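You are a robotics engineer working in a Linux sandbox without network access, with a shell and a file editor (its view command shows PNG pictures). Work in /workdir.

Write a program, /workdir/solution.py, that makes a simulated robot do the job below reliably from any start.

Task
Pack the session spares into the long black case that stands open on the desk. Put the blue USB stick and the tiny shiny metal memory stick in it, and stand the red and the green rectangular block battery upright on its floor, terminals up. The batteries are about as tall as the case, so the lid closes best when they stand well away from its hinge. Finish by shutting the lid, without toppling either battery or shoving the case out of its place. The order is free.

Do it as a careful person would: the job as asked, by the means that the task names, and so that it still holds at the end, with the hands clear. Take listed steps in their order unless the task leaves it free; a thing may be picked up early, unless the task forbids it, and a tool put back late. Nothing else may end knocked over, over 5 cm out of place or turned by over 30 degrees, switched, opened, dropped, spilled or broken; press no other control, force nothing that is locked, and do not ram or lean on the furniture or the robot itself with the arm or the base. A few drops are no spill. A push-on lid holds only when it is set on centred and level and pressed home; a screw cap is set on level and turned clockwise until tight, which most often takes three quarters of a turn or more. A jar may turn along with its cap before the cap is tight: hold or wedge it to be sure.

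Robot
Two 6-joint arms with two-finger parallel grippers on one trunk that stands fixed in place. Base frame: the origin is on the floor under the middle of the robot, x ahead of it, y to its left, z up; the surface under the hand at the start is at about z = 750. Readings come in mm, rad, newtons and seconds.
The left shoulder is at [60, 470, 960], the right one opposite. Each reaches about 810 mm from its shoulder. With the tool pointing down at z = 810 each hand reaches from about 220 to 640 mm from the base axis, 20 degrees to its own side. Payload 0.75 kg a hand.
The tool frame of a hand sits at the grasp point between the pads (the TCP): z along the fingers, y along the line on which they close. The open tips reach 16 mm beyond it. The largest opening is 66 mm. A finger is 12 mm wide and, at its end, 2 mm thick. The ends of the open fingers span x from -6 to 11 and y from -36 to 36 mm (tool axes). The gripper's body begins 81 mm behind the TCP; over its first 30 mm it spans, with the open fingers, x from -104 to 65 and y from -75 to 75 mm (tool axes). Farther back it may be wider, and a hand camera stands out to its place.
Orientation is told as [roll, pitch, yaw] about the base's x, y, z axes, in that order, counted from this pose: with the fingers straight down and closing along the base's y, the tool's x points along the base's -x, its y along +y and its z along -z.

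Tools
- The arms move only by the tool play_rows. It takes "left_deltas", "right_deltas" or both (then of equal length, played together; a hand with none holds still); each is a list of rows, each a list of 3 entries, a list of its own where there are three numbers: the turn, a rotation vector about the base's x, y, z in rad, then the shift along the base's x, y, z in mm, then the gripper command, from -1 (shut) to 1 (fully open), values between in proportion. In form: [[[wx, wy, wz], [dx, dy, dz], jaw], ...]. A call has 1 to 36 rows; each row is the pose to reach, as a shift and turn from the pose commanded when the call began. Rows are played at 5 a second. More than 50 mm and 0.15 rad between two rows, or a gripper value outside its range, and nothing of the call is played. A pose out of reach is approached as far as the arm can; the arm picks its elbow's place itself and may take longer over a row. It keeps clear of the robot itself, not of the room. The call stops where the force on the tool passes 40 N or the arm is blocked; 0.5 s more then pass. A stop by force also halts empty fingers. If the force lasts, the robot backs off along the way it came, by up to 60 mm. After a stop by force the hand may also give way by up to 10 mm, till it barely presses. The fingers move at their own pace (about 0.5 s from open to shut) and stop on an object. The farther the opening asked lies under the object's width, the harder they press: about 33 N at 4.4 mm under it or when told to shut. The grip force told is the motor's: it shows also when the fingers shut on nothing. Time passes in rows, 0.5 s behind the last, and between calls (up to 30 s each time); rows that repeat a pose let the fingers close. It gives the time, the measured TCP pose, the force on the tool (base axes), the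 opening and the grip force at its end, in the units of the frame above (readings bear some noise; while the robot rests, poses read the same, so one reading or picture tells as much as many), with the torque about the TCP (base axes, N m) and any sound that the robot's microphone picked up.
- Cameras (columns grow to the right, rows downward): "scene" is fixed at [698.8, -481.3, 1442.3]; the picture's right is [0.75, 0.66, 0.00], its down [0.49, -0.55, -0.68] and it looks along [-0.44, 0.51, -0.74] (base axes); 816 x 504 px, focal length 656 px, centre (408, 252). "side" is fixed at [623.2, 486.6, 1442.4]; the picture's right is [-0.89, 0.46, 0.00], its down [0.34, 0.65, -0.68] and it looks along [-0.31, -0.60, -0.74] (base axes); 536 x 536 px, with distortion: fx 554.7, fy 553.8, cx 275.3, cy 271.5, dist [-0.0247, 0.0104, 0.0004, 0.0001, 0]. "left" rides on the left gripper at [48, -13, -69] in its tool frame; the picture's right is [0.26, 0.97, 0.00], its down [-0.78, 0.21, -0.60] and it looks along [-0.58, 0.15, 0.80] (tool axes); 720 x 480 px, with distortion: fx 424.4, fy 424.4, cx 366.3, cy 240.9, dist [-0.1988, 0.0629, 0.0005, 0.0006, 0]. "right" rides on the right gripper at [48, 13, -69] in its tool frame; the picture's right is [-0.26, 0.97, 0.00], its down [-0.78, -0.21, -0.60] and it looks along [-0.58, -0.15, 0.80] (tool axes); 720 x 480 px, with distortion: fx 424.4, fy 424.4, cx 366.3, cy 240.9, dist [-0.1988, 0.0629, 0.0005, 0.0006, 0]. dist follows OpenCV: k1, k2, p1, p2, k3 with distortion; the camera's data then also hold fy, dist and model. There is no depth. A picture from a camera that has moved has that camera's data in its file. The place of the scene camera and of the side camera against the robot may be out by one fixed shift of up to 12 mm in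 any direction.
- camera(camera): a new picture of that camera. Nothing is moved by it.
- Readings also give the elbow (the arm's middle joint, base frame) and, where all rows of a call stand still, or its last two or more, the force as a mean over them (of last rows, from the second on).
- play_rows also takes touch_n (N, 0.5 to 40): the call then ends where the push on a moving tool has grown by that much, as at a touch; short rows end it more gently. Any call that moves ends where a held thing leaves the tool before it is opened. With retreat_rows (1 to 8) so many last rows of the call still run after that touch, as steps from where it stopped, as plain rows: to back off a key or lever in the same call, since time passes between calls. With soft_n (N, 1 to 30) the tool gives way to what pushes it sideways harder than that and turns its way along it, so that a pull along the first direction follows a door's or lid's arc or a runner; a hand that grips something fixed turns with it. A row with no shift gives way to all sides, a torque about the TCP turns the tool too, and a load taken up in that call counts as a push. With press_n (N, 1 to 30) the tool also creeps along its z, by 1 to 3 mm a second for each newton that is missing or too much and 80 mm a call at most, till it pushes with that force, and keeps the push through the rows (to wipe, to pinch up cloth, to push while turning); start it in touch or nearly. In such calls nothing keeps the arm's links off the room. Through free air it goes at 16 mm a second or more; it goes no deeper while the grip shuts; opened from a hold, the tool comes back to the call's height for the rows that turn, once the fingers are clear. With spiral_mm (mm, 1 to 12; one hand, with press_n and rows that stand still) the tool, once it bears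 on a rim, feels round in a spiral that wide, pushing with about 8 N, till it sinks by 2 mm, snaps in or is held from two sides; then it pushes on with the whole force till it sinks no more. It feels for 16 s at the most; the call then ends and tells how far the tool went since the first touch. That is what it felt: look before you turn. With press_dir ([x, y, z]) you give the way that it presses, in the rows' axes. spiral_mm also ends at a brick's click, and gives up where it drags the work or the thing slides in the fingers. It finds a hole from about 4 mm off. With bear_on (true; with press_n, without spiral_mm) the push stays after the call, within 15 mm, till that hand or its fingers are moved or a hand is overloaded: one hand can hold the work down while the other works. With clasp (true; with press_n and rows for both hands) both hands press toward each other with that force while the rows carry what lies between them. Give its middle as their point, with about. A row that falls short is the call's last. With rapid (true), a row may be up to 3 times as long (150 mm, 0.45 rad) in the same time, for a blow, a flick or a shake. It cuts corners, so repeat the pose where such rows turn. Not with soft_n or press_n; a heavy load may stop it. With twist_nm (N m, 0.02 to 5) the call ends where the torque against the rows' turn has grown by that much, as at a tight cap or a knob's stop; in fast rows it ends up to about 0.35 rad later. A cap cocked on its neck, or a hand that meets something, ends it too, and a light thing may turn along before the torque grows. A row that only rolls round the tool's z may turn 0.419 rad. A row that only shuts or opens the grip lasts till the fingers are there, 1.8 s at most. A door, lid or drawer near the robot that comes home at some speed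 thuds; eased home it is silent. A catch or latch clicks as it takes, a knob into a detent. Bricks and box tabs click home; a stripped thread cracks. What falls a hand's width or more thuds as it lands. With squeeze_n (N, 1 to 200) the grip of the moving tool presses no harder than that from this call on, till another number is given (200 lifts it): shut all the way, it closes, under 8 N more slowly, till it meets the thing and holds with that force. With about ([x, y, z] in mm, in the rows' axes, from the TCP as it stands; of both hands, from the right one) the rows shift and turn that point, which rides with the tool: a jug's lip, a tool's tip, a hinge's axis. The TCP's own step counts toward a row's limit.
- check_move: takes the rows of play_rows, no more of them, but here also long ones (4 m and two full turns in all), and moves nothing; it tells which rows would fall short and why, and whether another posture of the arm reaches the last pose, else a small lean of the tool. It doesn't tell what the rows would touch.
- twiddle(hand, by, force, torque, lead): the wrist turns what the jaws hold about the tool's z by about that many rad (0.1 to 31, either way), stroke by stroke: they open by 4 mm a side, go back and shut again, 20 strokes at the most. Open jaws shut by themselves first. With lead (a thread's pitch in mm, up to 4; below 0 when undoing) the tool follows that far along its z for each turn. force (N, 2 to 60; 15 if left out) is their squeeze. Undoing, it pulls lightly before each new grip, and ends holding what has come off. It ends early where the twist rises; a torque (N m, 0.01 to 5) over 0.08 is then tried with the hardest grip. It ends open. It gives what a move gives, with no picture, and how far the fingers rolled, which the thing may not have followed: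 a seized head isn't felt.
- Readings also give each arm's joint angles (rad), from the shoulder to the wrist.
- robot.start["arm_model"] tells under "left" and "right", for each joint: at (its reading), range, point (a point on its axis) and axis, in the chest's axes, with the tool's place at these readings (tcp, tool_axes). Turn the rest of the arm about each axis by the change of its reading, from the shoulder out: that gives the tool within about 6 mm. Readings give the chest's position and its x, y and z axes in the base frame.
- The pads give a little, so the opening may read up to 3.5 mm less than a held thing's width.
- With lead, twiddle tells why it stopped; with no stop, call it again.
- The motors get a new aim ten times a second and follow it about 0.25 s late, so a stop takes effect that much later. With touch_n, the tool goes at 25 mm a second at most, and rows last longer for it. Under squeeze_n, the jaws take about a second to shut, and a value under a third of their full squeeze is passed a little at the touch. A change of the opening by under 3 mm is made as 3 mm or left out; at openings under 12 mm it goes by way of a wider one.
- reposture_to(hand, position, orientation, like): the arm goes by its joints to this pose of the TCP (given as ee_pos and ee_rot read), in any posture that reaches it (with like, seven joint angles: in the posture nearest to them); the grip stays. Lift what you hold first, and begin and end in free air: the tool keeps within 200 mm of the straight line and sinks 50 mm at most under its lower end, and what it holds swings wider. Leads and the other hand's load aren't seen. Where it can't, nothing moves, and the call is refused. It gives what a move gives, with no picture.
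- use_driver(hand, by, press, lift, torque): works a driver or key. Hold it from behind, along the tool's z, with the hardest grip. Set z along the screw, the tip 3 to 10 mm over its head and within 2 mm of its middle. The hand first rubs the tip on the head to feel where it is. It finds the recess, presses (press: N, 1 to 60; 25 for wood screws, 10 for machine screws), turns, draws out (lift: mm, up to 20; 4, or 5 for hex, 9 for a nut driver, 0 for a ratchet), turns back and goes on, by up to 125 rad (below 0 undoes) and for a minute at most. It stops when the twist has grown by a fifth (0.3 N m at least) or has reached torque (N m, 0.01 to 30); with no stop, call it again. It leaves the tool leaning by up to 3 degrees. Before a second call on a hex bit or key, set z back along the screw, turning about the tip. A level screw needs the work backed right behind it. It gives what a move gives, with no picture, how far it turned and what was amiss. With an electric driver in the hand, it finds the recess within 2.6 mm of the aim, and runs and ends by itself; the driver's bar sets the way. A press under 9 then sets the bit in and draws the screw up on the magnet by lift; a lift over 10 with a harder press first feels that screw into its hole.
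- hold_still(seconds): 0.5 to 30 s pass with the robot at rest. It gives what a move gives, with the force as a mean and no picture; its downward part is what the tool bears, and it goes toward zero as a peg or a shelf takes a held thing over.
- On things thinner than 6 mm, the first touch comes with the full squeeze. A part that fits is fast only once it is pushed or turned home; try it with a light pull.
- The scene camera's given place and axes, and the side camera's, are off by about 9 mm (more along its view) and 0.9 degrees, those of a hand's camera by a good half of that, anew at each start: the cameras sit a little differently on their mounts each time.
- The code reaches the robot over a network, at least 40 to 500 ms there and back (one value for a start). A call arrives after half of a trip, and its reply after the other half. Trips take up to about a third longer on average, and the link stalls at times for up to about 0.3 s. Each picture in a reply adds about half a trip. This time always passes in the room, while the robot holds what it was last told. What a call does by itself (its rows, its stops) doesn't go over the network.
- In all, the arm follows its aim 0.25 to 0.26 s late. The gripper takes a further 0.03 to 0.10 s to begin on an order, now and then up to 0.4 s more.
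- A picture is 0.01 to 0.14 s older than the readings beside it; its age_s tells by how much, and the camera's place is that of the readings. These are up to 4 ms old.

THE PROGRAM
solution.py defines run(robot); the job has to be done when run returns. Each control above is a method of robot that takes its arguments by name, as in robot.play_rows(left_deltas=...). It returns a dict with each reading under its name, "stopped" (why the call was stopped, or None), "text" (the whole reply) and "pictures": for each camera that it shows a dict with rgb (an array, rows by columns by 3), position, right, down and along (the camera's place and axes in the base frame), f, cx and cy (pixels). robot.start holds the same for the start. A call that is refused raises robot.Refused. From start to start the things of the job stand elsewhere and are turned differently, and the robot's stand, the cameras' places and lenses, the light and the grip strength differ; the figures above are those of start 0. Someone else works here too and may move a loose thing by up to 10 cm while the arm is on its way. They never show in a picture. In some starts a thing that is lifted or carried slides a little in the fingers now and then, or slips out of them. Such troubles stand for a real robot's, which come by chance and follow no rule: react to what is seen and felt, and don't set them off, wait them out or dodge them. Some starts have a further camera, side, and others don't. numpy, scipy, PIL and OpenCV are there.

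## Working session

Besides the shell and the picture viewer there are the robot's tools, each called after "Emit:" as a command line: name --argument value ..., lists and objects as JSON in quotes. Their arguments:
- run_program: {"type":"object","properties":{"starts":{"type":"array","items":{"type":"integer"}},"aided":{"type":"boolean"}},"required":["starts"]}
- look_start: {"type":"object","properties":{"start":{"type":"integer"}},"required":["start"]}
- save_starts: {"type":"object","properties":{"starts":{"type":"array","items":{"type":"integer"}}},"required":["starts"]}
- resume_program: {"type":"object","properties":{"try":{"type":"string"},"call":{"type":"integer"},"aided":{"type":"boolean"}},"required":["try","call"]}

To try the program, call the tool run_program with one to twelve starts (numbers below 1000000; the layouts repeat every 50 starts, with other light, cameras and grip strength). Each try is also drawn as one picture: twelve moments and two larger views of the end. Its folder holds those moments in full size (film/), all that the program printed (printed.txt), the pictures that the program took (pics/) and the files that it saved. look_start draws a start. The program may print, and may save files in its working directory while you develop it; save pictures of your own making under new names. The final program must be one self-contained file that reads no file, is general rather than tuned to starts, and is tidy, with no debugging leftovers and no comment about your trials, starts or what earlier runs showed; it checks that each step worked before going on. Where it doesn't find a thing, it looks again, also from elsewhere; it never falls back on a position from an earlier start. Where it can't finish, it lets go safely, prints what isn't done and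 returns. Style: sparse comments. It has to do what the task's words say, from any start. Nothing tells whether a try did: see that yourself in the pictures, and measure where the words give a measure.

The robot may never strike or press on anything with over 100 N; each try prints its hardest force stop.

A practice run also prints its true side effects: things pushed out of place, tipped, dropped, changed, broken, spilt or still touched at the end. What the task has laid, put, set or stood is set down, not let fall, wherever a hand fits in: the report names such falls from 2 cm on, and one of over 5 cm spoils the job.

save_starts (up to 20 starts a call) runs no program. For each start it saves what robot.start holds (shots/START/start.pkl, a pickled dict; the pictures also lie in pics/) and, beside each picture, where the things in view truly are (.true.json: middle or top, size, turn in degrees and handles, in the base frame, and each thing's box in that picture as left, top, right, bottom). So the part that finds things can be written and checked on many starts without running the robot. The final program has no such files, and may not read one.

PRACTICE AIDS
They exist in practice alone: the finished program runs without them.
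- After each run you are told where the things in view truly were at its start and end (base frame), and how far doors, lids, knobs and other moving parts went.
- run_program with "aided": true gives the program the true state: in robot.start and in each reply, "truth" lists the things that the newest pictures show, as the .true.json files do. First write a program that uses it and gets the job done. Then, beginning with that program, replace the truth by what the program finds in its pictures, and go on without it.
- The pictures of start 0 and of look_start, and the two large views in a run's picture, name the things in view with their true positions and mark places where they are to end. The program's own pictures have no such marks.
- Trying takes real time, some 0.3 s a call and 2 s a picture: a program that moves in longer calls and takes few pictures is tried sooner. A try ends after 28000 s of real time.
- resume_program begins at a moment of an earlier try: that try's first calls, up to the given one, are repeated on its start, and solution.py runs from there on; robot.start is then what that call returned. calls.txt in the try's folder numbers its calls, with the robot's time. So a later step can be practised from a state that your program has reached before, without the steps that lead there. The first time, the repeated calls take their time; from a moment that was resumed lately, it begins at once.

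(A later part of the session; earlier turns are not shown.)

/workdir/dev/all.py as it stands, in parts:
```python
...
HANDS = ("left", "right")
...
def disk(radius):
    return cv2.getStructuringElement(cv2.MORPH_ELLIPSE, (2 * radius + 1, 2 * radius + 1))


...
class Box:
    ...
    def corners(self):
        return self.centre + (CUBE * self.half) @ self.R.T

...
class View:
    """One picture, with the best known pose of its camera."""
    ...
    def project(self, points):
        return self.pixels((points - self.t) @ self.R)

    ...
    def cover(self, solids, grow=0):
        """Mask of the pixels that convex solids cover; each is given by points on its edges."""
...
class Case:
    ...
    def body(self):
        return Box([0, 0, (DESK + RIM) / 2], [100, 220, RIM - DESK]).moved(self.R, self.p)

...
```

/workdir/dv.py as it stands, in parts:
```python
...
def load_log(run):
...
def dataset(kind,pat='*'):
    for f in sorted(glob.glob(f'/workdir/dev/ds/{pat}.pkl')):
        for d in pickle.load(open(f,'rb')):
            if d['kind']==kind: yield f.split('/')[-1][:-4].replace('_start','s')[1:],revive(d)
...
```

```bash
cd /workdir && cat src/e_*.py
```

```text
PLINTH = Box([0, 0, 780], [320, 1400, 110])
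LONGEST_SPAN = 588.0
HOVER, LOOSE, EMPTY = 65.0, 9.0, 2.0
LID_ENOUGH, LID_LOW, ASTRIDE = np.radians(110), np.radians(14), 28.0


def probes(load, step):
    """Points on the hand and its load: place, share of the opening that shifts it, and margin to keep."""
    rows = []
    for side in (-1, 1):
        finger = finger_points(0, side, step)
        rows.append(np.insert(np.vstack([finger, finger.reshape(2, -1, 3).mean(0)]), 3, side / 2, 1))
    rows = np.vstack(rows + [np.insert(box.surface(3.6 * step), 3, 0, 1) for box in GRIPPER])
    rows = np.c_[rows, 1.5 + 0.07 * (TIP_Z - rows[:, 2])]
    return np.vstack([rows] + ([np.insert(load.surface(1.4 * step), [3, 3], [0, 1.5], 1)] if load else []))


class Space:
    """Tells how freely an arm, maybe with a load, moves among the things on the desk."""

    def __init__(self, scene, arm, thing=None, load=None, lid_angle=None, lid=True):
        self.scene, self.arm = scene, arm
        self.fine, self.coarse = probes(load, 5), probes(load, 22)
        other = scene.rig.pose(scene.rig.other(arm))
        self.solids = [PLINTH] + [box.moved(*other).grown(15) for box in GRIPPER]
        self.solids += [item.box for item in scene.things if item.box and item is not thing]
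        self.solids += scene.case.walls() + [scene.case.opened(lid_angle).lid()] * lid
        self.bounds = [(corners.min(0) - 35, corners.max(0) + 35) for corners in map(Box.corners, self.solids)]

    def room(self, q, gap, landing=False, rough=False):
        """The least distance to anything, beyond the margins; when landing, the tips and the load may touch down."""
        points = self.coarse if rough else self.fine
        margins = np.r_[points[:, 4], [34] * 6]
        ground = np.where(landing & (margins < 3.5), -np.inf, DESK - 6 * landing)
        R, p, _, joints = self.arm.chain(q.reshape(-1, 6))
        spread = R[..., 1] * np.broadcast_to(gap, q.shape[:-1]).reshape(-1, 1)
        frames, least = np.concatenate([R, spread[..., None], p[..., None]], 2).swapaxes(0, 1), np.zeros(len(p))
        forearm = np.linspace(joints[:, 4].T, joints[:, 2].T, 6, axis=-1)
        for part in np.array_split(np.arange(len(p)), len(p) * len(points) // 20000 + 1):
            cloud = np.concatenate([frames[:, part] @ np.insert(points[:, :4], 4, 1, 1).T, forearm[:, part]], 2)
            columns = np.float32(cloud).reshape(3, -1)
            distance, low, high = self.scene.clutter_distance(columns), columns.min(1, initial=1e4), columns.max(1, initial=-1e4)
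            for solid, (start, end) in zip(self.solids, self.bounds):
                if (start < high).all() and (end > low).all():
                    distance = np.minimum(distance, solid.distance(columns))
            least[part] = (np.minimum(distance.reshape(cloud.shape[1:]), cloud[2] - ground) - margins).min(1)
        return least.reshape(q.shape[:-1])

    def strokes(self, q, gap, costs):
        """Of many short paths, those that are free, the cheapest first, as (cost, index)."""
        def tightness(room):
            return np.where(room > 0, 2.5 * ramp(room, 8, 0) ** 2, np.inf)

        smooth = np.abs(np.diff(q, axis=1)).max((1, 2)) < 0.4
        costs, gap = np.where(smooth, costs + strain(self.arm, q).max(1), np.inf), np.broadcast_to(gap, len(q))
        order, waiting = np.argsort(costs)[:np.isfinite(costs).sum()], []
        # each is checked roughly first, and in full only when it comes to the top
        while len(order) or waiting:
            if len(order) and (not waiting or costs[order[0]] < waiting[0][0]):
                part, order = order[:200], order[200:]
                guesses = costs[part] + tightness(self.room(q[part, -1], gap[part], True, True))
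                waiting = sorted(waiting + [(guess, i, False) for guess, i in zip(guesses, part) if guess < np.inf])
                continue
            cost, i, checked = heapq.heappop(waiting)
            if checked:
                yield cost, i
            elif (cost := costs[i] + tightness(self.room(q[i], gap[i], True).min())) < np.inf:
                heapq.heappush(waiting, (cost, i, True))

    def route(self, start, goal, gap):
        """Joint angles from start to goal, by the shortest and lowest free way through sampled poses."""
        arm, ends = self.arm, np.array([start, goal])
        end_room, end_p = self.room(ends, gap), arm.chain(ends)[1]

        def free(q):
            away = np.linalg.norm(arm.chain(q)[1][:, None] - end_p, axis=-1)
            return self.room(q, gap) > np.minimum(12, (end_room - 1.5 + 0.2 * away).min(1))

        def passable(a, b):
            path = resample(arm, np.array([a, b]), 10, 0.08)
            return np.isfinite(strain(arm, path[1:-1], 0.5)).all() and free(path[::4]).all() and free(path).all()

        random, nodes, known = np.random.default_rng(0), ends, {}
        for count, wide in ((0, 0), (120, 0.6), (400, 1.3)):
            R, p = arm.chain(start + np.clip(random.uniform(-0.3, 1.3, (count, 1)), 0, 1) * (goal - start))[:2]
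            q = arm.solve(turn(random.normal(0, 0.2 * wide, (count, 3))) @ R,
                          p + wide * random.uniform([-150, -150, -20], [150, 150, 170], (count, 3)))
            q = q[np.isfinite(strain(arm, q))]
            nodes = np.vstack([nodes, q[free(q)]]) if len(q) else nodes
            p = arm.chain(nodes)[1]
            lengths = np.linalg.norm(p[:, None] - p, axis=-1) + 60 * np.abs(nodes[:, None] - nodes).max(-1) + 20
            lengths *= 1 + (p[:, None, 2] + p[:, 2] - 2 * DESK) / 400
            for _ in range(250):
                for edge, good in known.items():
                    lengths[edge] *= good
                before, way = dijkstra(lengths, indices=1, return_predecessors=True)[1], [0]
                while before[way[-1]] >= 0:
                    way.append(before[way[-1]])
                if way[-1] != 1:
                    break
                for a, b in zip(way, way[1:]):
                    if (a, b) not in known:
                        known[a, b] = known[b, a] = passable(nodes[a], nodes[b])
                    if not known[a, b]:
                        break
                else:
                    return nodes[way[1:]]
        raise Trouble(f"no free way for the {arm.name} arm")


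def strain(arm, q, caution=1.0):
    """A cost for postures near the ends of the arm's range; infinite beyond them."""
    read = q - arm.errors[:6]
    spare = np.minimum(read - arm.range[:, 0], arm.range[:, 1] - read).min(-1)
    bend, pitch = np.moveaxis(((q - arm.zero) * arm.signs)[..., [2, 4]], -1, 0)
    upper, fore, _ = arm.lengths
    span = np.sqrt(upper ** 2 + fore ** 2 + 2 * upper * fore * np.cos(bend))
    cost = 2 * ramp(span, 520, LONGEST_SPAN) ** 2 + ramp(pitch, 0.7, 0.3) ** 2 + ramp(spare, 0.35, 0.08) ** 2
    return np.where((caution * span < LONGEST_SPAN) & (pitch > 0.3 * caution) & (spare > 0.08 * caution), cost, np.inf)


def straight(arm, R, p, back):
    """Joint angles along straight lines that end at tool poses and begin by a vector back from them."""
    return arm.solve(R[..., None, :, :], p[..., None, :] + np.linspace(1, 0, 6)[:, None] * back[..., None, :])


def lowest(R, points):
    return (points @ R.swapaxes(-1, -2))[..., 2].min(-1)


def tips(gap):
    return np.array([[x, y, TIP_Z] for x in FINGER[0, 1:3] for y in (-gap / 2 - 2, gap / 2 + 2)])


class Grasp:
    """A way to take a thing: the path in, the opening on it, and the thing's width and block in the hand."""

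    def __init__(self, arm, thing, path, opening, width, load, cost):
        self.arm, self.thing, self.path, self.opening = arm, thing, path, opening
        self.width, self.load, self.cost = width, load, cost
        self.posture = thing.box.R


def grasps(scene, arm, thing, lid_angle=None):
    """The ways in which an arm can take a thing, the best first."""
    box = thing.box
    wide, long = sorted(np.argsort(np.abs(box.R[2]))[:2], key=lambda k: box.half[k])
    length, width, height = 2 * box.half[long], 2 * box.half[wide], 2 * np.abs(box.R[2]) @ box.half
    upright, thin = height > length, height < 10
    if thin:
        choices = np.r_[-60:61:12, 90], [0, -6, 6], [0, -11, 11]
    elif upright:
        choices = np.r_[-30:121:15], [0, -9, 9], [4, 14]
    else:
        choices = [-15, 0, 15], [0, -9, 9], [0, -9, 9]
    askew, roll, shift, flip, tilt = combinations(*choices, [0, 180], np.arange(-48, 49, 6))
    across = askew > (60 if thin else 45)
    slant = np.radians(askew - 90 * across)
    widths = np.where(across, length, width)
    openings = widths / np.cos(slant) + (12 if thin else 20) * np.abs(np.tan(slant)) + 16
    costs = (slant / (0.6 if thin else 0.4)) ** 2 + (tilt / 45) ** 2 + np.abs(roll) / 8 + (shift / 14) ** 2 + 0.6 * across
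    costs[(thin & across & ((roll != 0) | (shift != 0))) | (openings > WIDEST) | (np.abs(slant) > (1.1 if thin else 0.6))] = np.inf
    heading = np.arctan2(box.R[1, long], box.R[0, long]) + np.radians(flip + askew)
    R = yawed(heading) @ rolled(np.radians(roll)) @ pitched(np.radians(tilt)) @ DOWNWARD
    spots = box.centre + np.outer(shift, UP if upright else box.R[:, long])
    p = spots - R @ [TIP_X, 0, TIP_Z - min(height / 3, 10)]
    if not upright:
        p[:, 2] = box.centre[2] - height / 2 + min(0.4 * height - 1.5, 4) - lowest(R, tips(width + 10))
    q = straight(arm, R, p, -HOVER * R[..., 2])
    costs += 0.15 * np.abs(q[:, 0] - scene.rig.joints(arm)).max(1)
    for cost, i in Space(scene, arm, thing, None, lid_angle).strokes(q, openings, costs):
        squared = box.moved(np.eye(3), -spots[i]).moved(yawed(slant[i]), spots[i] - p[i])
        yield Grasp(arm, thing, q[i], openings[i], widths[i], squared.moved(R[i].T, 0), cost)


def set_down(scene, grasp, spots, costs, posture):
    """The best path to put a held thing on one of some spots in a posture, as (cost, path); None if there is none."""
    arm, thing, load = grasp.arm, grasp.thing, grasp.load
    leans = [0] if thing.standing else [0, -15, 15, -30, 30, -45, 45]
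    spot, yaw, lean, along = combinations(range(len(spots)), np.radians(np.arange(0, 360, 15 - 5 * thing.standing)), leans, [0, 1])
    spot = spot.astype(int)
    R = scene.case.R @ yawed(yaw) @ posture @ load.R.T @ pitched(np.radians(lean))
    p = spots[spot] - R @ load.centre
    p[:, 2] = spots[spot, 2] - lowest(R, np.vstack([load.corners(), tips(grasp.width)]))
    back = np.where(along[:, None] > 0, -R[..., 2], UP)
    q = straight(arm, R, p, back * (RIM + 16 - spots[spot, 2:]) / np.maximum(back[:, 2:], 0.3))
    costs = costs[spot] + (lean / 20) ** 2 + 0.1 * along + 0.15 * np.abs(q[:, 0] - grasp.path[0]).max(1)
    costs[(back[:, 2] < 0.5) | (R[:, 2, 2] > -0.4) | (along * back[:, 2] > 0.97)] = np.inf
    for cost, i in Space(scene, arm, thing, load, max(scene.case.angle, LID_ENOUGH)).strokes(q, grasp.width + LOOSE, costs):
        return cost, q[i]


def berths(scene, arm, thing):
    """Spots on the case's floor and their costs: each arm fills its own half, batteries far from the hinge."""
    x, y = combinations([-26, -22, -18, -14, -10, -6] if thing.standing else [-6, 0, 6], np.arange(-80, 81, 10))
    first = thing.standing and not any(other.standing and other.packed for other in scene.things)
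    costs = np.abs(arm.side * y - (25 if first else 80)) / (20 if first else 50) + ((x + 26) / 14) ** 2 * thing.standing
    return scene.case.point(np.c_[x, y, np.full(len(x), FLOOR)]), costs, np.eye(3)


def lid_sweep(scene, arm, angles):
    """The best path of an arm whose fingers slip astride its end of the lid, take it through angles and slip off."""
    flip, dip, veer, radius = combinations([1, -1], np.radians([22, 28, 34]), np.radians(np.arange(-30, 31, 10)), [88, 78])
    z = np.stack([np.sin(veer) * np.cos(dip), -arm.side * np.cos(veer) * np.cos(dip), -np.sin(dip)], -1)[:, None]
    lids = pitched(np.r_[[angles[0]] * 3, angles, [angles[-1]] * 3])
    outward = arm.side * (103 + np.r_[45, 30, 15, 0 * angles, 15, 30, 45])
    spots = HINGE + 3 * lids[..., 2] - radius[:, None, None] * lids[..., 0] + np.outer(outward, [0, 1, 0])
    y = unit(lids[..., 2] - z * dot(lids[..., 2], z)[..., None]) * flip[:, None, None]
    R = scene.case.R @ np.stack([np.cross(y, z), y, z + 0 * y], -1)
    q = arm.solve(R, scene.case.point(spots) - R @ [TIP_X, 0, TIP_Z - 11])
    costs = (veer / 0.4) ** 2 + np.abs(dip - 0.49) * 3 + (88 - radius) / 20 + 0.1 * np.abs(q[:, 0] - scene.rig.joints(arm)).max(1)
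    for cost, i in Space(scene, arm, lid=False).strokes(q, ASTRIDE, costs):
        return cost, q[i]


def desk_spots(scene, arm, posture):
    """Spots on the desk beside the case that an arm reaches with ease, and their costs."""
    x, y = combinations([-20, 15, 50], [190, 230, 270, 310])
    return scene.case.point(np.c_[x, arm.side * y, np.full(len(x), DESK)]), np.abs(y - 230) / 80, posture


def vantage(scene, point, side):
    """The arm and joint angles that give a hand's camera the best sight of a point from a side; None if there are none."""
    yaw, tilt, roll, far = combinations(np.arange(0, 360, 20), np.arange(-30, 31, 15), [-25, 0, 25], [1, 1.5])
    R = yawed(np.radians(yaw)) @ rolled(np.radians(roll)) @ pitched(np.radians(tilt)) @ DOWNWARD
    p = point - far[:, None] * (R @ [-45, 0, 125])
    sight = unit(p + R @ GRIPPER[2].centre - point)
    hidden = np.min([box.entry(point, sight) for box in scene.case.walls() + [scene.case.lid()]], axis=0) < 300
    options = []
    for arm in scene.rig.arms.values():
        q = np.repeat(arm.solve(R, p)[:, None], 2, 1)
        costs = np.where(hidden, np.inf, 8 * (1 - sight @ side) + 2 * far + 0.2 * np.abs(q[:, 0] - scene.rig.joints(arm)).max(1))
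        options += [(cost, arm, q[i, 0]) for cost, i in islice(Space(scene, arm).strokes(q, WIDEST + 20, costs), 1)]
    return min(options, key=lambda option: option[0])[1:] if options else None
```

```bash
cd /workdir && cat src/f_*.py
```

```text
MOST_TRIES, MOST_TROUBLES = 6, 12


class Job:
    """The steps of the job, each with its checks, and the way back in after one went wrong."""

    def __init__(self, robot):
        self.rig = Rig(robot)
        self.scene = Scene(self.rig)
        self.arms = list(self.rig.arms.values())
        self.grasp = self.lid_holder = None
        self.shut = False

    def carries(self, arm):
        return bool(self.grasp) and self.grasp.arm is arm

    def go(self, arm, goal):
        if self.carries(arm):
            space, gap, step = Space(self.scene, arm, self.grasp.thing, self.grasp.load), self.rig.gap(arm), 20
        else:
            space, gap, step = Space(self.scene, arm), max(arm.opening, self.rig.gap(arm)), 28
        self.rig.move({arm: space.route(self.rig.joints(arm), goal, gap)}, step)

    def park(self, arm):
        """Move a hand out of the way; with a load, it waits low over the desk."""
        goal = self.rig.rest(arm)
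        if self.carries(arm):
            landing = set_down(self.scene, self.grasp, *desk_spots(self.scene, arm, self.grasp.posture))
            goal = landing[1][0] if landing else goal
        if np.abs(self.rig.joints(arm) - goal).max() > 0.15:
            self.go(arm, goal)

    def look(self, *names):
        views = [self.rig.look(name) for name in names]
        for view in views:
            self.scene.mask_robot(view)
            self.scene.mask_case(view)
        return views

    def look_at(self, points, side=UP):
        views = []
        for point in points:
            found = vantage(self.scene, point, side)
            if found:
                arm, q = found
                self.park(self.rig.other(arm))
                self.go(arm, q)
                if arm.opening < WIDEST:
                    self.rig.grip(arm, WIDEST, 1)
                views += self.look(arm.name)
        return views

    def explore(self):
        """Find the case, the things and the clutter anew; what isn't seen well is looked for from nearer by."""
        scene, views = self.scene, self.rig.survey()
        for view in views:
            scene.mask_robot(view)
        scene.find_case(views)
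        for view in views:
            scene.mask_case(view)
        loose = [thing for thing in scene.things if not thing.packed]
        for thing in loose:
            thing.box = scene.search(thing, views)
        scene.map_clutter(views)
        for spots in ([[-10, 45], [-10, -45]], [[110, 70], [110, -70], [-55, 130], [-55, -130]],
                      [[0, 330], [170, 330], [0, -330], [170, -330]]):
            missing = [thing for thing in loose if not thing.box and thing.tries < MOST_TRIES]
            if missing:
                views += self.look_at(scene.case.point(np.insert(spots, 2, FLOOR + 5, 1)))
            for thing in missing:
                thing.box = scene.search(thing, views)
        for thing in loose:
            if thing.box and (thing.toppled() or scene.case.holds(thing.box.centre)):
                views += self.look_at([thing.box.centre])
                thing.box = scene.search(thing, views)

    def find_terminals(self, thing):
        """Look at both ends of a lying battery, and turn its block so that its z points to the terminals."""
        ends, scores = [thing.box, thing.box.turned_round()], []
        for box in ends:
            views = self.look_at([box.centre + box.R[:, 2] * box.half[2]], unit(box.R[:, 2] + UP))
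            scores.append(self.scene.terminals(thing, box, views, 0.45))
        say("ends", scores)
        thing.box = ends[np.argmax(scores)]

    def check_case(self, arm):
        if self.scene.case_moved(self.look(arm.name, *self.rig.fixed)):
            raise Trouble("the case is not where it was")

    def confirm(self, thing, arm, within):
        quality, box = self.scene.refit(thing, self.look(arm.name))
        say("confirm", thing.name, quality, box and box.centre - thing.box.centre)
        if quality < 0.7 * SURE or np.linalg.norm(box.centre - thing.box.centre) > (within if quality > SURE else 4):
            raise Trouble(f"{thing.name} is not where it was")
        return box

    def plan(self, thing, arm, target, lid_angle=None):
        """The cheapest grasp by which an arm brings a thing to a target, as (cost, grasp); None if there is none."""
        best = None
        for grasp in islice(grasps(self.scene, arm, thing, lid_angle), 40):
            if best and grasp.cost + 1 > best[0]:
                break
            landing = set_down(self.scene, grasp, *target)
            if landing and (not best or grasp.cost + landing[0] < best[0]):
                best = grasp.cost + landing[0], grasp
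        return best

    def choose(self, thing):
        """A grasp, its target, and whether the lid must be held out of the way. The desk serves as a halfway stop."""
        scene = self.scene
        for posture in [None] + thing.postures:
            options = []
            for arm in self.arms:
                target = berths(scene, arm, thing) if posture is None else desk_spots(scene, arm, posture)
                plan = self.plan(thing, arm, target)
                options += [(*plan, target, False)] if plan else []
                if (not plan or plan[1].cost > 2.5) and not scene.case.holds(thing.box.centre):
                    plan = self.plan(thing, arm, target, LID_LOW)
                    options += [(plan[0] + 2, plan[1], target, True)] if plan else []
            say("choose", thing.name, posture is None, [(o[0], o[1].cost, o[1].arm.name, o[3]) for o in options])
            if options:
                return min(options, key=lambda option: option[0])[1:]
        thing.tries += 2
        raise Trouble(f"{thing.name} is out of reach")

    def swing_lid(self, arm, angle, let_go):
        rig, scene = self.rig, self.scene
        self.park(rig.other(arm))
        sweep = lid_sweep(scene, arm, np.linspace(scene.case.angle, angle, 14))
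        if not sweep:
            raise Trouble("the lid is out of reach")
        path = sweep[1]
        if not self.lid_holder:
            arm.opening = ASTRIDE
            self.go(arm, path[0])
            rig.settle(arm, path[0], 1.5)
            self.check_case(arm)
            rig.move({arm: path[1:4]}, 10)
        self.lid_holder = arm
        rig.move({arm: path[4:-3]}, 8)
        scene.case = scene.case.opened(angle)
        if let_go:
            rig.move({arm: path[-3:]}, 5)
            self.lid_holder = None

    def pick(self, grasp, target):
        rig, arm, thing = self.rig, grasp.arm, grasp.thing
        arm.opening = max(grasp.opening, 45)
        self.go(arm, grasp.path[0])
        thing.box = self.confirm(thing, arm, 15)
        plan = self.plan(thing, arm, target)
        if not plan:
            raise Trouble(f"{thing.name} is out of reach")
        grasp = plan[1]
        arm.opening = grasp.opening
        self.go(arm, grasp.path[0])
        rig.move({arm: grasp.path[1:3]}, 10)
        self.confirm(thing, arm, 4)
        rig.move({arm: grasp.path[3:]}, 8)
        rig.settle(arm, grasp.path[-1], 1.5)
        say("at grasp", rig.pose(arm)[1] - arm.chain(grasp.path[-1])[1], grasp.cost, grasp.opening)
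        rig.grip(arm, 0, 5)
        say("gap", rig.gap(arm), grasp.width)
        if not -4.5 < rig.gap(arm) - grasp.width < 8:
            raise Trouble(f"{thing.name} was missed")
        R, p = rig.pose(arm)
        grasp.load = grasp.load.moved(np.eye(3), (arm.chain(grasp.path[-1])[1] - p) @ R * [1, 0, 1])
        self.grasp, thing.box = grasp, None
        rig.move({arm: grasp.path[::-1]}, 10)

    def put(self, target):
        rig, scene, grasp = self.rig, self.scene, self.grasp
        arm, thing = grasp.arm, grasp.thing
        self.park(rig.other(arm))
        landing = set_down(scene, grasp, *target)
        if not landing:
            raise Trouble(f"there is no room for {thing.name}")
        path = landing[1]
        R, p = arm.chain(path[-1])[:2]
        box = thing.settled(grasp.load.moved(R, p), target[0][0, 2])
        self.go(arm, path[0])
        rig.settle(arm, path[0], 1.5)
        if scene.case.holds(box.centre):
            self.check_case(arm)
        # a thing that has slid in the fingers touches down early
        for below in (-10, 1):
            rig.move({arm: np.vstack([path[1:-1]] * (below < 0) + [arm.solve(R, p - below * UP)])}, 8, True)
            short = rig.pose(arm)[1][2] - p[2]
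            if short > 14:
                break
        say("down", rig.pose(arm)[1] - p, rig.reading[arm.name + "_contact_force"], landing[0], rig.gap(arm))
        if rig.gap(arm) < EMPTY:
            raise Trouble(f"{thing.name} has slipped out")
        if short > 26:
            raise Trouble(f"{thing.name} came down on something")
        rig.grip(arm, max(grasp.width, rig.gap(arm)) + LOOSE, 4)
        self.grasp, thing.box, thing.packed = None, box, scene.case.holds(box.centre)
        say("put", scene.case.local(box.centre))
        rig.move({arm: path[-2::-1]}, 10)
        self.park(arm)

    def pack(self, thing):
        if thing.toppled():
            self.find_terminals(thing)
        for arm in self.arms:
            self.park(arm)
        grasp, target, lower = self.choose(thing)
        helper = self.rig.other(grasp.arm)
        if lower:
            self.swing_lid(helper, LID_LOW, False)
        self.pick(grasp, target)
        if lower:
            self.swing_lid(helper, LID_OPEN, True)
        self.put(target)

    def inspect(self):
        """Check that what was packed lies or stands in the case as it should."""
        scene = self.scene

        def shows(thing):
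            score = scene.terminals(thing, thing.box, views, 0) if thing.standing else scene.refit(thing, views)[0]
            say("inspect", thing.name, score)
            return score > SURE

        views = self.look_at(scene.case.point([[-10, y, FLOOR + 5] for y in (45, -45)]))
        for thing in scene.things:
            if thing.packed and not shows(thing):
                views += self.look_at([thing.box.centre + 10 * UP])
                if not shows(thing):
                    thing.packed = False
                    raise Trouble(f"{thing.name} does not show where it was put")

    def shut_lid(self):
        """Lower the lid, feel with a light touch that it is down, and see that it has not stayed up."""
        rig, scene = self.rig, self.scene
        for arm in self.arms:
            self.park(arm)
        angles = np.linspace(scene.case.angle, LID_LOW, 14)
        arm = min(self.arms, key=lambda arm: (lid_sweep(scene, arm, angles) or [np.inf])[0])
        self.swing_lid(arm, LID_LOW, True)
        scene.case = scene.case.opened(0)
        R, p = rig.pose(arm)
        tip = lowest(R, tips(ASTRIDE))
        spot = np.r_[p[:2], RIM + 3 - tip] + scene.case.R @ [0, -55 * arm.side, 0]
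        rig.move({arm: arm.solve(R, np.array([[*p[:2], spot[2] + 22], spot + 22 * UP, spot]))}, 8, True)
        ajar = rig.pose(arm)[1][2] + tip - (RIM + 6)
        say("ajar", ajar, rig.reading[arm.name + "_contact_force"])
        rig.move({arm: arm.solve(R, spot + 35 * UP)}, 10)
        self.park(arm)
        if scene.lid_raised(self.look(*HANDS, *rig.fixed)):
            scene.case = scene.case.opened(LID_OPEN)
            raise Trouble("the lid has stayed up")
        self.shut = ajar < 8

    def back_off(self):
        """Take the hands out from wherever a step broke off, leave the lid open and set down what is held."""
        rig = self.rig
        if self.grasp and rig.gap(self.grasp.arm) < EMPTY:
            self.grasp = None
        for arm in self.arms:
            if arm.opening == 0 and not self.carries(arm):
                rig.grip(arm, min(rig.gap(arm) + 12, WIDEST), 2)
            R, p = rig.pose(arm)
            if arm is not self.lid_holder and (self.carries(arm) or Space(self.scene, arm).room(rig.joints(arm), rig.gap(arm)) < 15):
                path = straight(arm, R, p, -50 * R[:, 2])[::-1]
                rig.move({arm: path[np.isfinite(path).all(1)]}, 10)
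        if self.lid_holder:
            self.swing_lid(self.lid_holder, LID_OPEN, True)
        if self.grasp:
            self.put(desk_spots(self.scene, self.grasp.arm, self.grasp.posture))
        for arm in self.arms:
            self.park(arm)
            arm.opening = WIDEST

    def pack_all(self):
        """Sticks go in first, then the batteries; of each pair the one that is nearer to a shoulder."""
        def turn_of_thing(thing):
            return thing.standing, min(np.linalg.norm(thing.box.centre - arm.shoulder) for arm in self.arms)

        while waiting := [thing for thing in self.scene.things if not thing.packed and thing.tries < MOST_TRIES]:
            if not any(thing.box for thing in waiting):
                waiting[0].tries += 3
                raise Trouble(f"{waiting[0].name} was not found")
            thing = min((thing for thing in waiting if thing.box), key=turn_of_thing)
            thing.tries += 1
            self.pack(thing)

    def work(self):
        for troubles in range(MOST_TROUBLES + 1):
            try:
                if troubles and self.scene.case:
                    self.back_off()
                if troubles < MOST_TROUBLES:
                    self.explore()
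                    self.pack_all()
                    self.inspect()
                    self.shut_lid()
                break
            except Trouble as trouble:
                print(f"Starting over: {trouble}")
                say("TROUBLE", trouble)
        for thing in self.scene.things:
            if not thing.packed:
                print(f"Not done: {thing.name} is not packed.")
        if not self.shut:
            print("Not done: the lid is not shut.")


def run(robot):
    Job(robot).work()
```

```bash
cd /workdir && cat dv.py t12.py t7.py t8.py lg.py pv.py; ls runs
```

```text
import glob,pickle,time,json,sys,os
src=''.join(open(f).read() for f in sorted(glob.glob('/workdir/src/[a-y]_*.py')))
open('/workdir/dev/all.py','w').write(src)
exec(compile(src,'/workdir/dev/all.py','exec'))
np.set_printoptions(precision=2,suppress=True,linewidth=200)
def load_log(run):
    L=[]
    with open(f'/workdir/runs/{run}/log2.pkl','rb') as f:
        while 1:
            try: n,kw,r=pickle.load(f)
            except EOFError: break
            if r.get('pictures'): r['pictures']={c:dict(p,rgb=cv2.imdecode(p['rgb'],1)) for c,p in r['pictures'].items()}
            L.append((n,kw,r))
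    return L
class End(BaseException): pass
class Replay:
    class Refused(Exception): pass
    def __init__(s,run,stop=None): s.L=load_log(run); s.start=s.L[0][2]; s.n=0; s.stop=stop
    def __getattr__(s,name):
        if name.startswith('_'): raise AttributeError(name)
        def call(**kw):
            s.n+=1
            if s.n>=len(s.L) or s.n==s.stop or s.L[s.n][0]!=name or kw.get('camera')!=s.L[s.n][1].get('camera'): raise End(s.n)
            return s.L[s.n][2]
        return call
def truth_of(layout):
    T={}
    for f in glob.glob(f'/workdir/shots/{layout%50}/pics/*.true.json'):
        for t in json.load(open(f))['things']: T[(t['name'],tuple(t.get('centre',t.get('top'))))]=t
    return list(T.values())
RUNS=sorted(r.split('/')[-2] for r in glob.glob('/workdir/runs/00[89]_*/log2.pkl'))
def surveyed(run):
    f=f'/workdir/dev/rig_{run}.pkl'
    if os.path.exists(f): return pickle.load(open(f,'rb'))
    rig=Rig(Replay(run)); rig.survey(); rig.robot=None; pickle.dump(rig,open(f,'wb')); return rig
def show(ims,n,name='m'):
    ims=[np.dstack([i]*3) if i.ndim==2 else i[...,::-1] for i in ims]
    ims=[np.clip(i,0,255).astype(np.uint8) for i in ims]
    while len(ims)%n: ims.append(ims[0]*0)
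    cv2.imwrite(f'/workdir/dev/{name}.png',np.vstack([np.hstack(ims[k:k+n]) for k in range(0,len(ims),n)]))
def tbox(t,shrink=0): return np.array(t['centre'])+(CUBE*(np.array(t['size'])/2-shrink))@yawed(np.radians(t['yaw'])).T
def named(layout):
    T={}
    bats=[]
    for t in truth_of(layout):
        if t['name']=='block battery': bats.append(t)
        else: T[t['name']]=t
    T['bats']=bats
    return T
_s=surveyed
def surveyed(run):
    rig=_s(run)
    for v in rig.calibration.views: v.sort_colours()
    return rig
EDG=[(i,j) for i in range(8) for j in range(i) if np.abs(CUBE[i]-CUBE[j]).sum()==2]
def draw(v,boxes,im=None,col=(0,255,255),k=1):
    im=(v.rgb if im is None else im).copy()
    for b in boxes:
        c=b.corners()
        for i,j in EDG: cv2.polylines(im,[np.round((v.project(np.linspace(c[i],c[j],12))+.5)*k*8-4).astype(np.int32)],False,col,1,cv2.LINE_AA,3)
    return im
def crop(v,p,rad,size,boxes=(),paint=None,gamma=.6):
    u=v.project(np.array(p,float)); r=max(8,rad*v.focal[0]/np.linalg.norm(p-v.t)); k=size/2/r
    im=(255*(v.rgb/255.)**gamma).astype(np.uint8) if paint is None else np.dstack([v.paints[paint]]*3)
    im=cv2.warpAffine(im,np.array([[k,0,size/2-k*u[0]],[0,k,size/2-k*u[1]]]),(size,size))
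    for b in boxes:
        c=b.corners()
        for i,j in EDG: cv2.polylines(im,[np.round(np.clip((v.project(np.linspace(c[i],c[j],12))-u)*k+size/2,-3e3,3e3)*8).astype(np.int32)],False,(0,255,255),1,cv2.LINE_AA,3)
    return im
def true_scene(l):
    global _RIG
    if '_RIG' not in globals(): _RIG=_s('009_start1')
    T=named(l); sc=Scene(_RIG); c=T['microphone case']['centre']; sc.case=Case([c[0],c[1],0,LID_OPEN])
    for th,t in zip(sc.things,T['bats']+[T['usb stick'],T['memory stick']]): th.box=Box(t['centre'],th.size,yawed(np.radians(t['yaw'])))
    F=np.zeros((30,100,173),bool); x,y=np.meshgrid(np.arange(100)*6+183,np.arange(173)*6-517,indexing='ij')
    F[:19]|=np.hypot(x-c[0]-235,y-c[1]-185)<26; F[:2]|=x>c[0]+196
    sc.clutter=CELL*(ndimage.distance_transform_edt(~F)-.5); return sc
def say(*a): print(*a)
def replayed(run,stop):
    """run the run's own solution offline up to a call; returns its namespace and job"""
    s=open(f'/workdir/runs/{run}/solution.py').read().split('import pickle,traceback')[0]
    G={'say':lambda *a:None,'__name__':'sol'}; exec(compile(s,f'/workdir/runs/{run}/solution.py','exec'),G)
    job=G['Job'](Replay(run,stop))
    try: job.work()
    except End as e: print('ended at',e)
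    return G,job
def revive(x):
    if isinstance(x,tuple) and len(x)==2 and isinstance(x[0],str):
        o=object.__new__({'V':View}.get(x[0]) or globals()[x[0]]); o.__dict__.update(revive(x[1]))
        if x[0]=='V': o.sort_colours()
        return o
    if isinstance(x,list): return [revive(y) for y in x]
    if isinstance(x,dict): return {k:revive(y) for k,y in x.items()}
    return x
def dataset(kind,pat='*'):
    for f in sorted(glob.glob(f'/workdir/dev/ds/{pat}.pkl')):
        for d in pickle.load(open(f,'rb')):
            if d['kind']==kind: yield f.split('/')[-1][:-4].replace('_start','s')[1:],revive(d)
def true_local(d,name,near):
    c=[t for t in d['truth'] if t['name']=='microphone case']
    if not c: return None
    c=c[0]; T=[dict(t,local=(np.array(t['centre'])-np.r_[c['centre'][:2],0])@yawed(np.radians(c['yaw']+90))) for t in d['truth'] if t['name']==name]
    return min(T,key=lambda t:np.linalg.norm(t['local']-near)) if T else None
exec(open('dv.py').read())
rng=np.random.default_rng(0)
def share(boxes,views):
    a=b=0
    for v in views:
        m=v.cover([x.corners() for x in boxes])&(v.clear>0); w=1/(v.focal[0]/np.linalg.norm(v.t-boxes[0].centre))**2*(.3 if v.arm else 1)
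        wood=(v.paints['pale']<60)&(np.max([v.paints[c] for c in('red','green','blue')],0)<100)&(v.paints['black']<100)
        a+=w*(wood&m).sum(); b+=w*m.sum()
    return a/(b+2000)
def shrunk(c):
    l=c.lid(); return [Box(c.body().centre+[0,0,8],[88,208,24],c.R),Box(l.centre,[90,206,2],l.R)]
o=[];m=[];l=[];n=[]
for kind in ('held','watch'):
  for run,d in dataset(kind):
    c=d['case']; o.append(share(shrunk(c),d['views'])); l.append(share(shrunk(c)[1:],d['views']))
    a=rng.uniform(0,6.3); r=rng.uniform(30,100); c=Case(c.numbers+[r*np.cos(a),r*np.sin(a),0,0]); m.append(share(shrunk(c),d['views']))
print(np.sort(o)[::-1][:12]); print(np.sort(m)[:22],len(m)); print(np.sort(l)[::-1][:12])
exec(open('dv.py').read())
np.set_printoptions(precision=1,suppress=True,linewidth=200,sign=' ')
for l in range(int(sys.argv[1]),int(sys.argv[2])):
    sc=true_scene(l); o='%2d'%l; t0=time.time()
    for th in sc.things[2:]+sc.things[:2]:
        arm=sc.rig.arms['left' if th.standing else 'right']; best=None
        for lid in (None,np.radians(20)):
            for n,g in enumerate(grasps(sc,arm,th,lid)):
                if n>30 or best and g.cost+1>best[0]: break
                pl=set_down(sc,g,*berths(sc,arm,th),np.eye(3))
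                if pl and (not best or g.cost+pl[0]<best[0]): best=g.cost+pl[0],g,pl[1]
            if best: break
        if not best: o+='| NONE                      '; continue
        _,g,q=best; R,p=arm.chain(g.path[-1])[:2]; R2,p2=arm.chain(q[-1])[:2]
        sp=Space(sc,arm,th,g.load,lid); b=g.load.moved(R2,p2)
        try: n1=len(Space(sc,arm,lid_angle=lid).route(sc.rig.rest(arm),g.path[0],g.opening)); n2=len(sp.route(g.path[0],q[0],g.width))
        except Trouble: n1=n2=0
        o+='|%s%.1f+%.1f t%2.0f/%2.0f o%2.0f %3.0f,%3.0f r%d%d'%('L' if lid else ' ',g.cost,best[0]-g.cost,np.degrees(np.arccos(-R[2,2])),np.degrees(np.arccos(-R2[2,2])),g.opening,*sc.case.local(b.centre)[:2],n1,n2)
        th.box=b
    print(o,'%.0fs'%(time.time()-t0),flush=True)
exec(open('dv.py').read())
np.set_printoptions(precision=2,suppress=True,linewidth=200,sign=' ')
seen=set()
for l in range(40):
    sc=true_scene(l); k=tuple(sc.case.p)
    if k in seen and l not in (2,13,23): continue
    seen.add(k); o=f'{l} {sc.case.p[:2]}'
    for th in sc.things[:2]: th.box=None
    for arm in sc.rig.arms.values():
        r=lid_sweep(sc,arm,np.linspace(LID_OPEN,LID_LOW,14))
        if not r: o+='| none'; continue
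        R,p=arm.chain(r[1])[:2]; sp=Space(sc,arm,lid=False)
        o+=f'| {r[0]:.1f} z{R[0,:,2]} x{R[-1,:,0]} room {sp.room(r[1],ASTRIDE,True).min():.1f} strain {strain(arm,r[1]).max():.1f} n{len(Space(sc,arm).route(sc.rig.rest(arm),r[1][0],ASTRIDE))}'
    print(o)
for l in (2,13,23,27):
    sc=true_scene(l); arm=sc.rig.arms['right']
    for a in (8,0):
        g=next(grasps(sc,arm,sc.things[3],np.radians(a)),None)
        print(l,a,g and (g.cost,g.opening,arm.chain(g.path[-1])[0][:,2],Space(sc,arm,sc.things[3],None,np.radians(a)).room(g.path,g.opening,True).min(),strain(arm,g.path).max()))
exec(open('dv.py').read())
np.set_printoptions(precision=1,suppress=True,linewidth=220)
L=load_log(sys.argv[1]); a,b=int(sys.argv[2]),int(sys.argv[3])
for i,(n,kw,r) in list(enumerate(L))[a:b]:
    if n=='camera': print(i,'cam',kw['camera']); continue
    for h in HANDS:
        if h+'_deltas' in kw:
            d=kw[h+'_deltas']; print(i,h[0],len(d),'t%.1f'%r['t'],'d',np.array(d[-1][1]),'jaw %.0f'%(33+33*d[-1][2]),'p',np.array(r[h+'_ee_pos']),'F',np.array(r[h+'_contact_force']),'gap',r[h+'_finger_gap'],r[h+'_gripper_force'],r.get('stopped') or '',r.get('heard') or '')
exec(open('dv.py').read())
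ims=[]
for a in sys.argv[2:]:
    run,idx=a.split(':'); L=load_log(run)
    for i in idx.split(','):
        i=max(k for k in range(int(i)+1) if L[k][0]=='camera' and (L[k][1]['camera'] in HANDS or k==int(i) and i.endswith(' '))); n,kw,r=L[i]; im=cv2.resize(r['pictures'][kw['camera']]['rgb'],(480,320),interpolation=cv2.INTER_AREA); im=(255*(im/255.)**.7).astype(np.uint8)
        cv2.putText(im,f'{run[4:]}:{i}',(4,14),0,.5,(255,255,0)); ims.append(im)
show(ims,int(sys.argv[1]))
003_start0
004_start0
004_start3
004_start5
005_start4
006_start4
007_start1
007_start2
007_start3
008_start2
009_start1
009_start11
009_start12
009_start13
009_start22
009_start23
009_start27
009_start31
009_start36
009_start38
009_start6
009_start7
010_start0
010_start7
011_start12
011_start2
011_start7
012_start1
012_start12
012_start2
012_start3
012_start4
012_start7
013_start3
014_start2
014_start3
014_start7
015_start10
015_start11
015_start13
015_start14
015_start15
015_start16
015_start5
015_start6
015_start8
015_start9
```

```bash
cd /workdir && cat > t13.py <<'E'
exec(open('dv.py').read())
rng=np.random.default_rng(0)
refs={}
def ref(run):
    if run not in refs:
        refs.clear(); L=load_log('0'+run.replace('s','_start')); R={}
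        for n,kw,r in L[1:]:
            if n=='camera' and kw['camera'] not in HANDS and kw['camera'] not in R: R[kw['camera']]=View(kw['camera'],r['pictures'][kw['camera']],r)
        refs[run]=R
    return refs[run]
def bared(case,old,view,sh=(0,0)):
    black=view.cover([case.body().corners()])&(old.paints['black']>128)
    black=cv2.erode(black.astype(np.uint8),disk(3))*view.clear>0
    wood=np.max(list(view.paints.values()),axis=0)<100
    wood=np.roll(wood,(int(sh[1]),int(sh[0])),(0,1))
    return np.array([(wood&black).sum(),black.sum()])
o=[];m=[]
for kind in ('held','watch'):
  for run,d in dataset(kind):
    c=d['case']; R=ref(run); V=[v for v in d['views'] if v.name in R]
    if not V: continue
    s=sum(bared(c,R[v.name],v) for v in V); o.append((s[0]/(s[1]+500),s[1],run))
    a=rng.uniform(0,6.3); r=rng.uniform(30,100); P=c.body().centre
    s=sum(bared(c,R[v.name],v,v.project(P+[r*np.cos(a),r*np.sin(a),0])-v.project(P)) for v in V); m.append(s[0]/(s[1]+500))
print(sorted(o)[::-1][:8],min(x[1] for x in o)); print(np.sort(m)[:22],len(m))
E
python t13.py
```

```text
[(np.float64(0.0032345418986008726), np.int64(12794), '15s6'), (np.float64(0.0010675523397188779), np.int64(16361), '15s11'), (np.float64(0.0007438894792773645), np.int64(8910), '14s7'), (np.float64(0.00019496977968414895), np.int64(4629), '15s8'), (np.float64(0.00016214025131738955), np.int64(11835), '15s6'), (np.float64(0.00010239606799098914), np.int64(9266), '14s7'), (np.float64(9.686168151879117e-05), np.int64(9824), '15s8'), (np.float64(6.375924509053813e-05), np.int64(15184), '15s5')] 0
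[0.   0.   0.   0.   0.   0.02 0.02 0.03 0.03 0.03 0.03 0.04 0.04 0.04 0.05 0.05 0.06 0.06 0.06 0.06 0.07 0.07] 64
```

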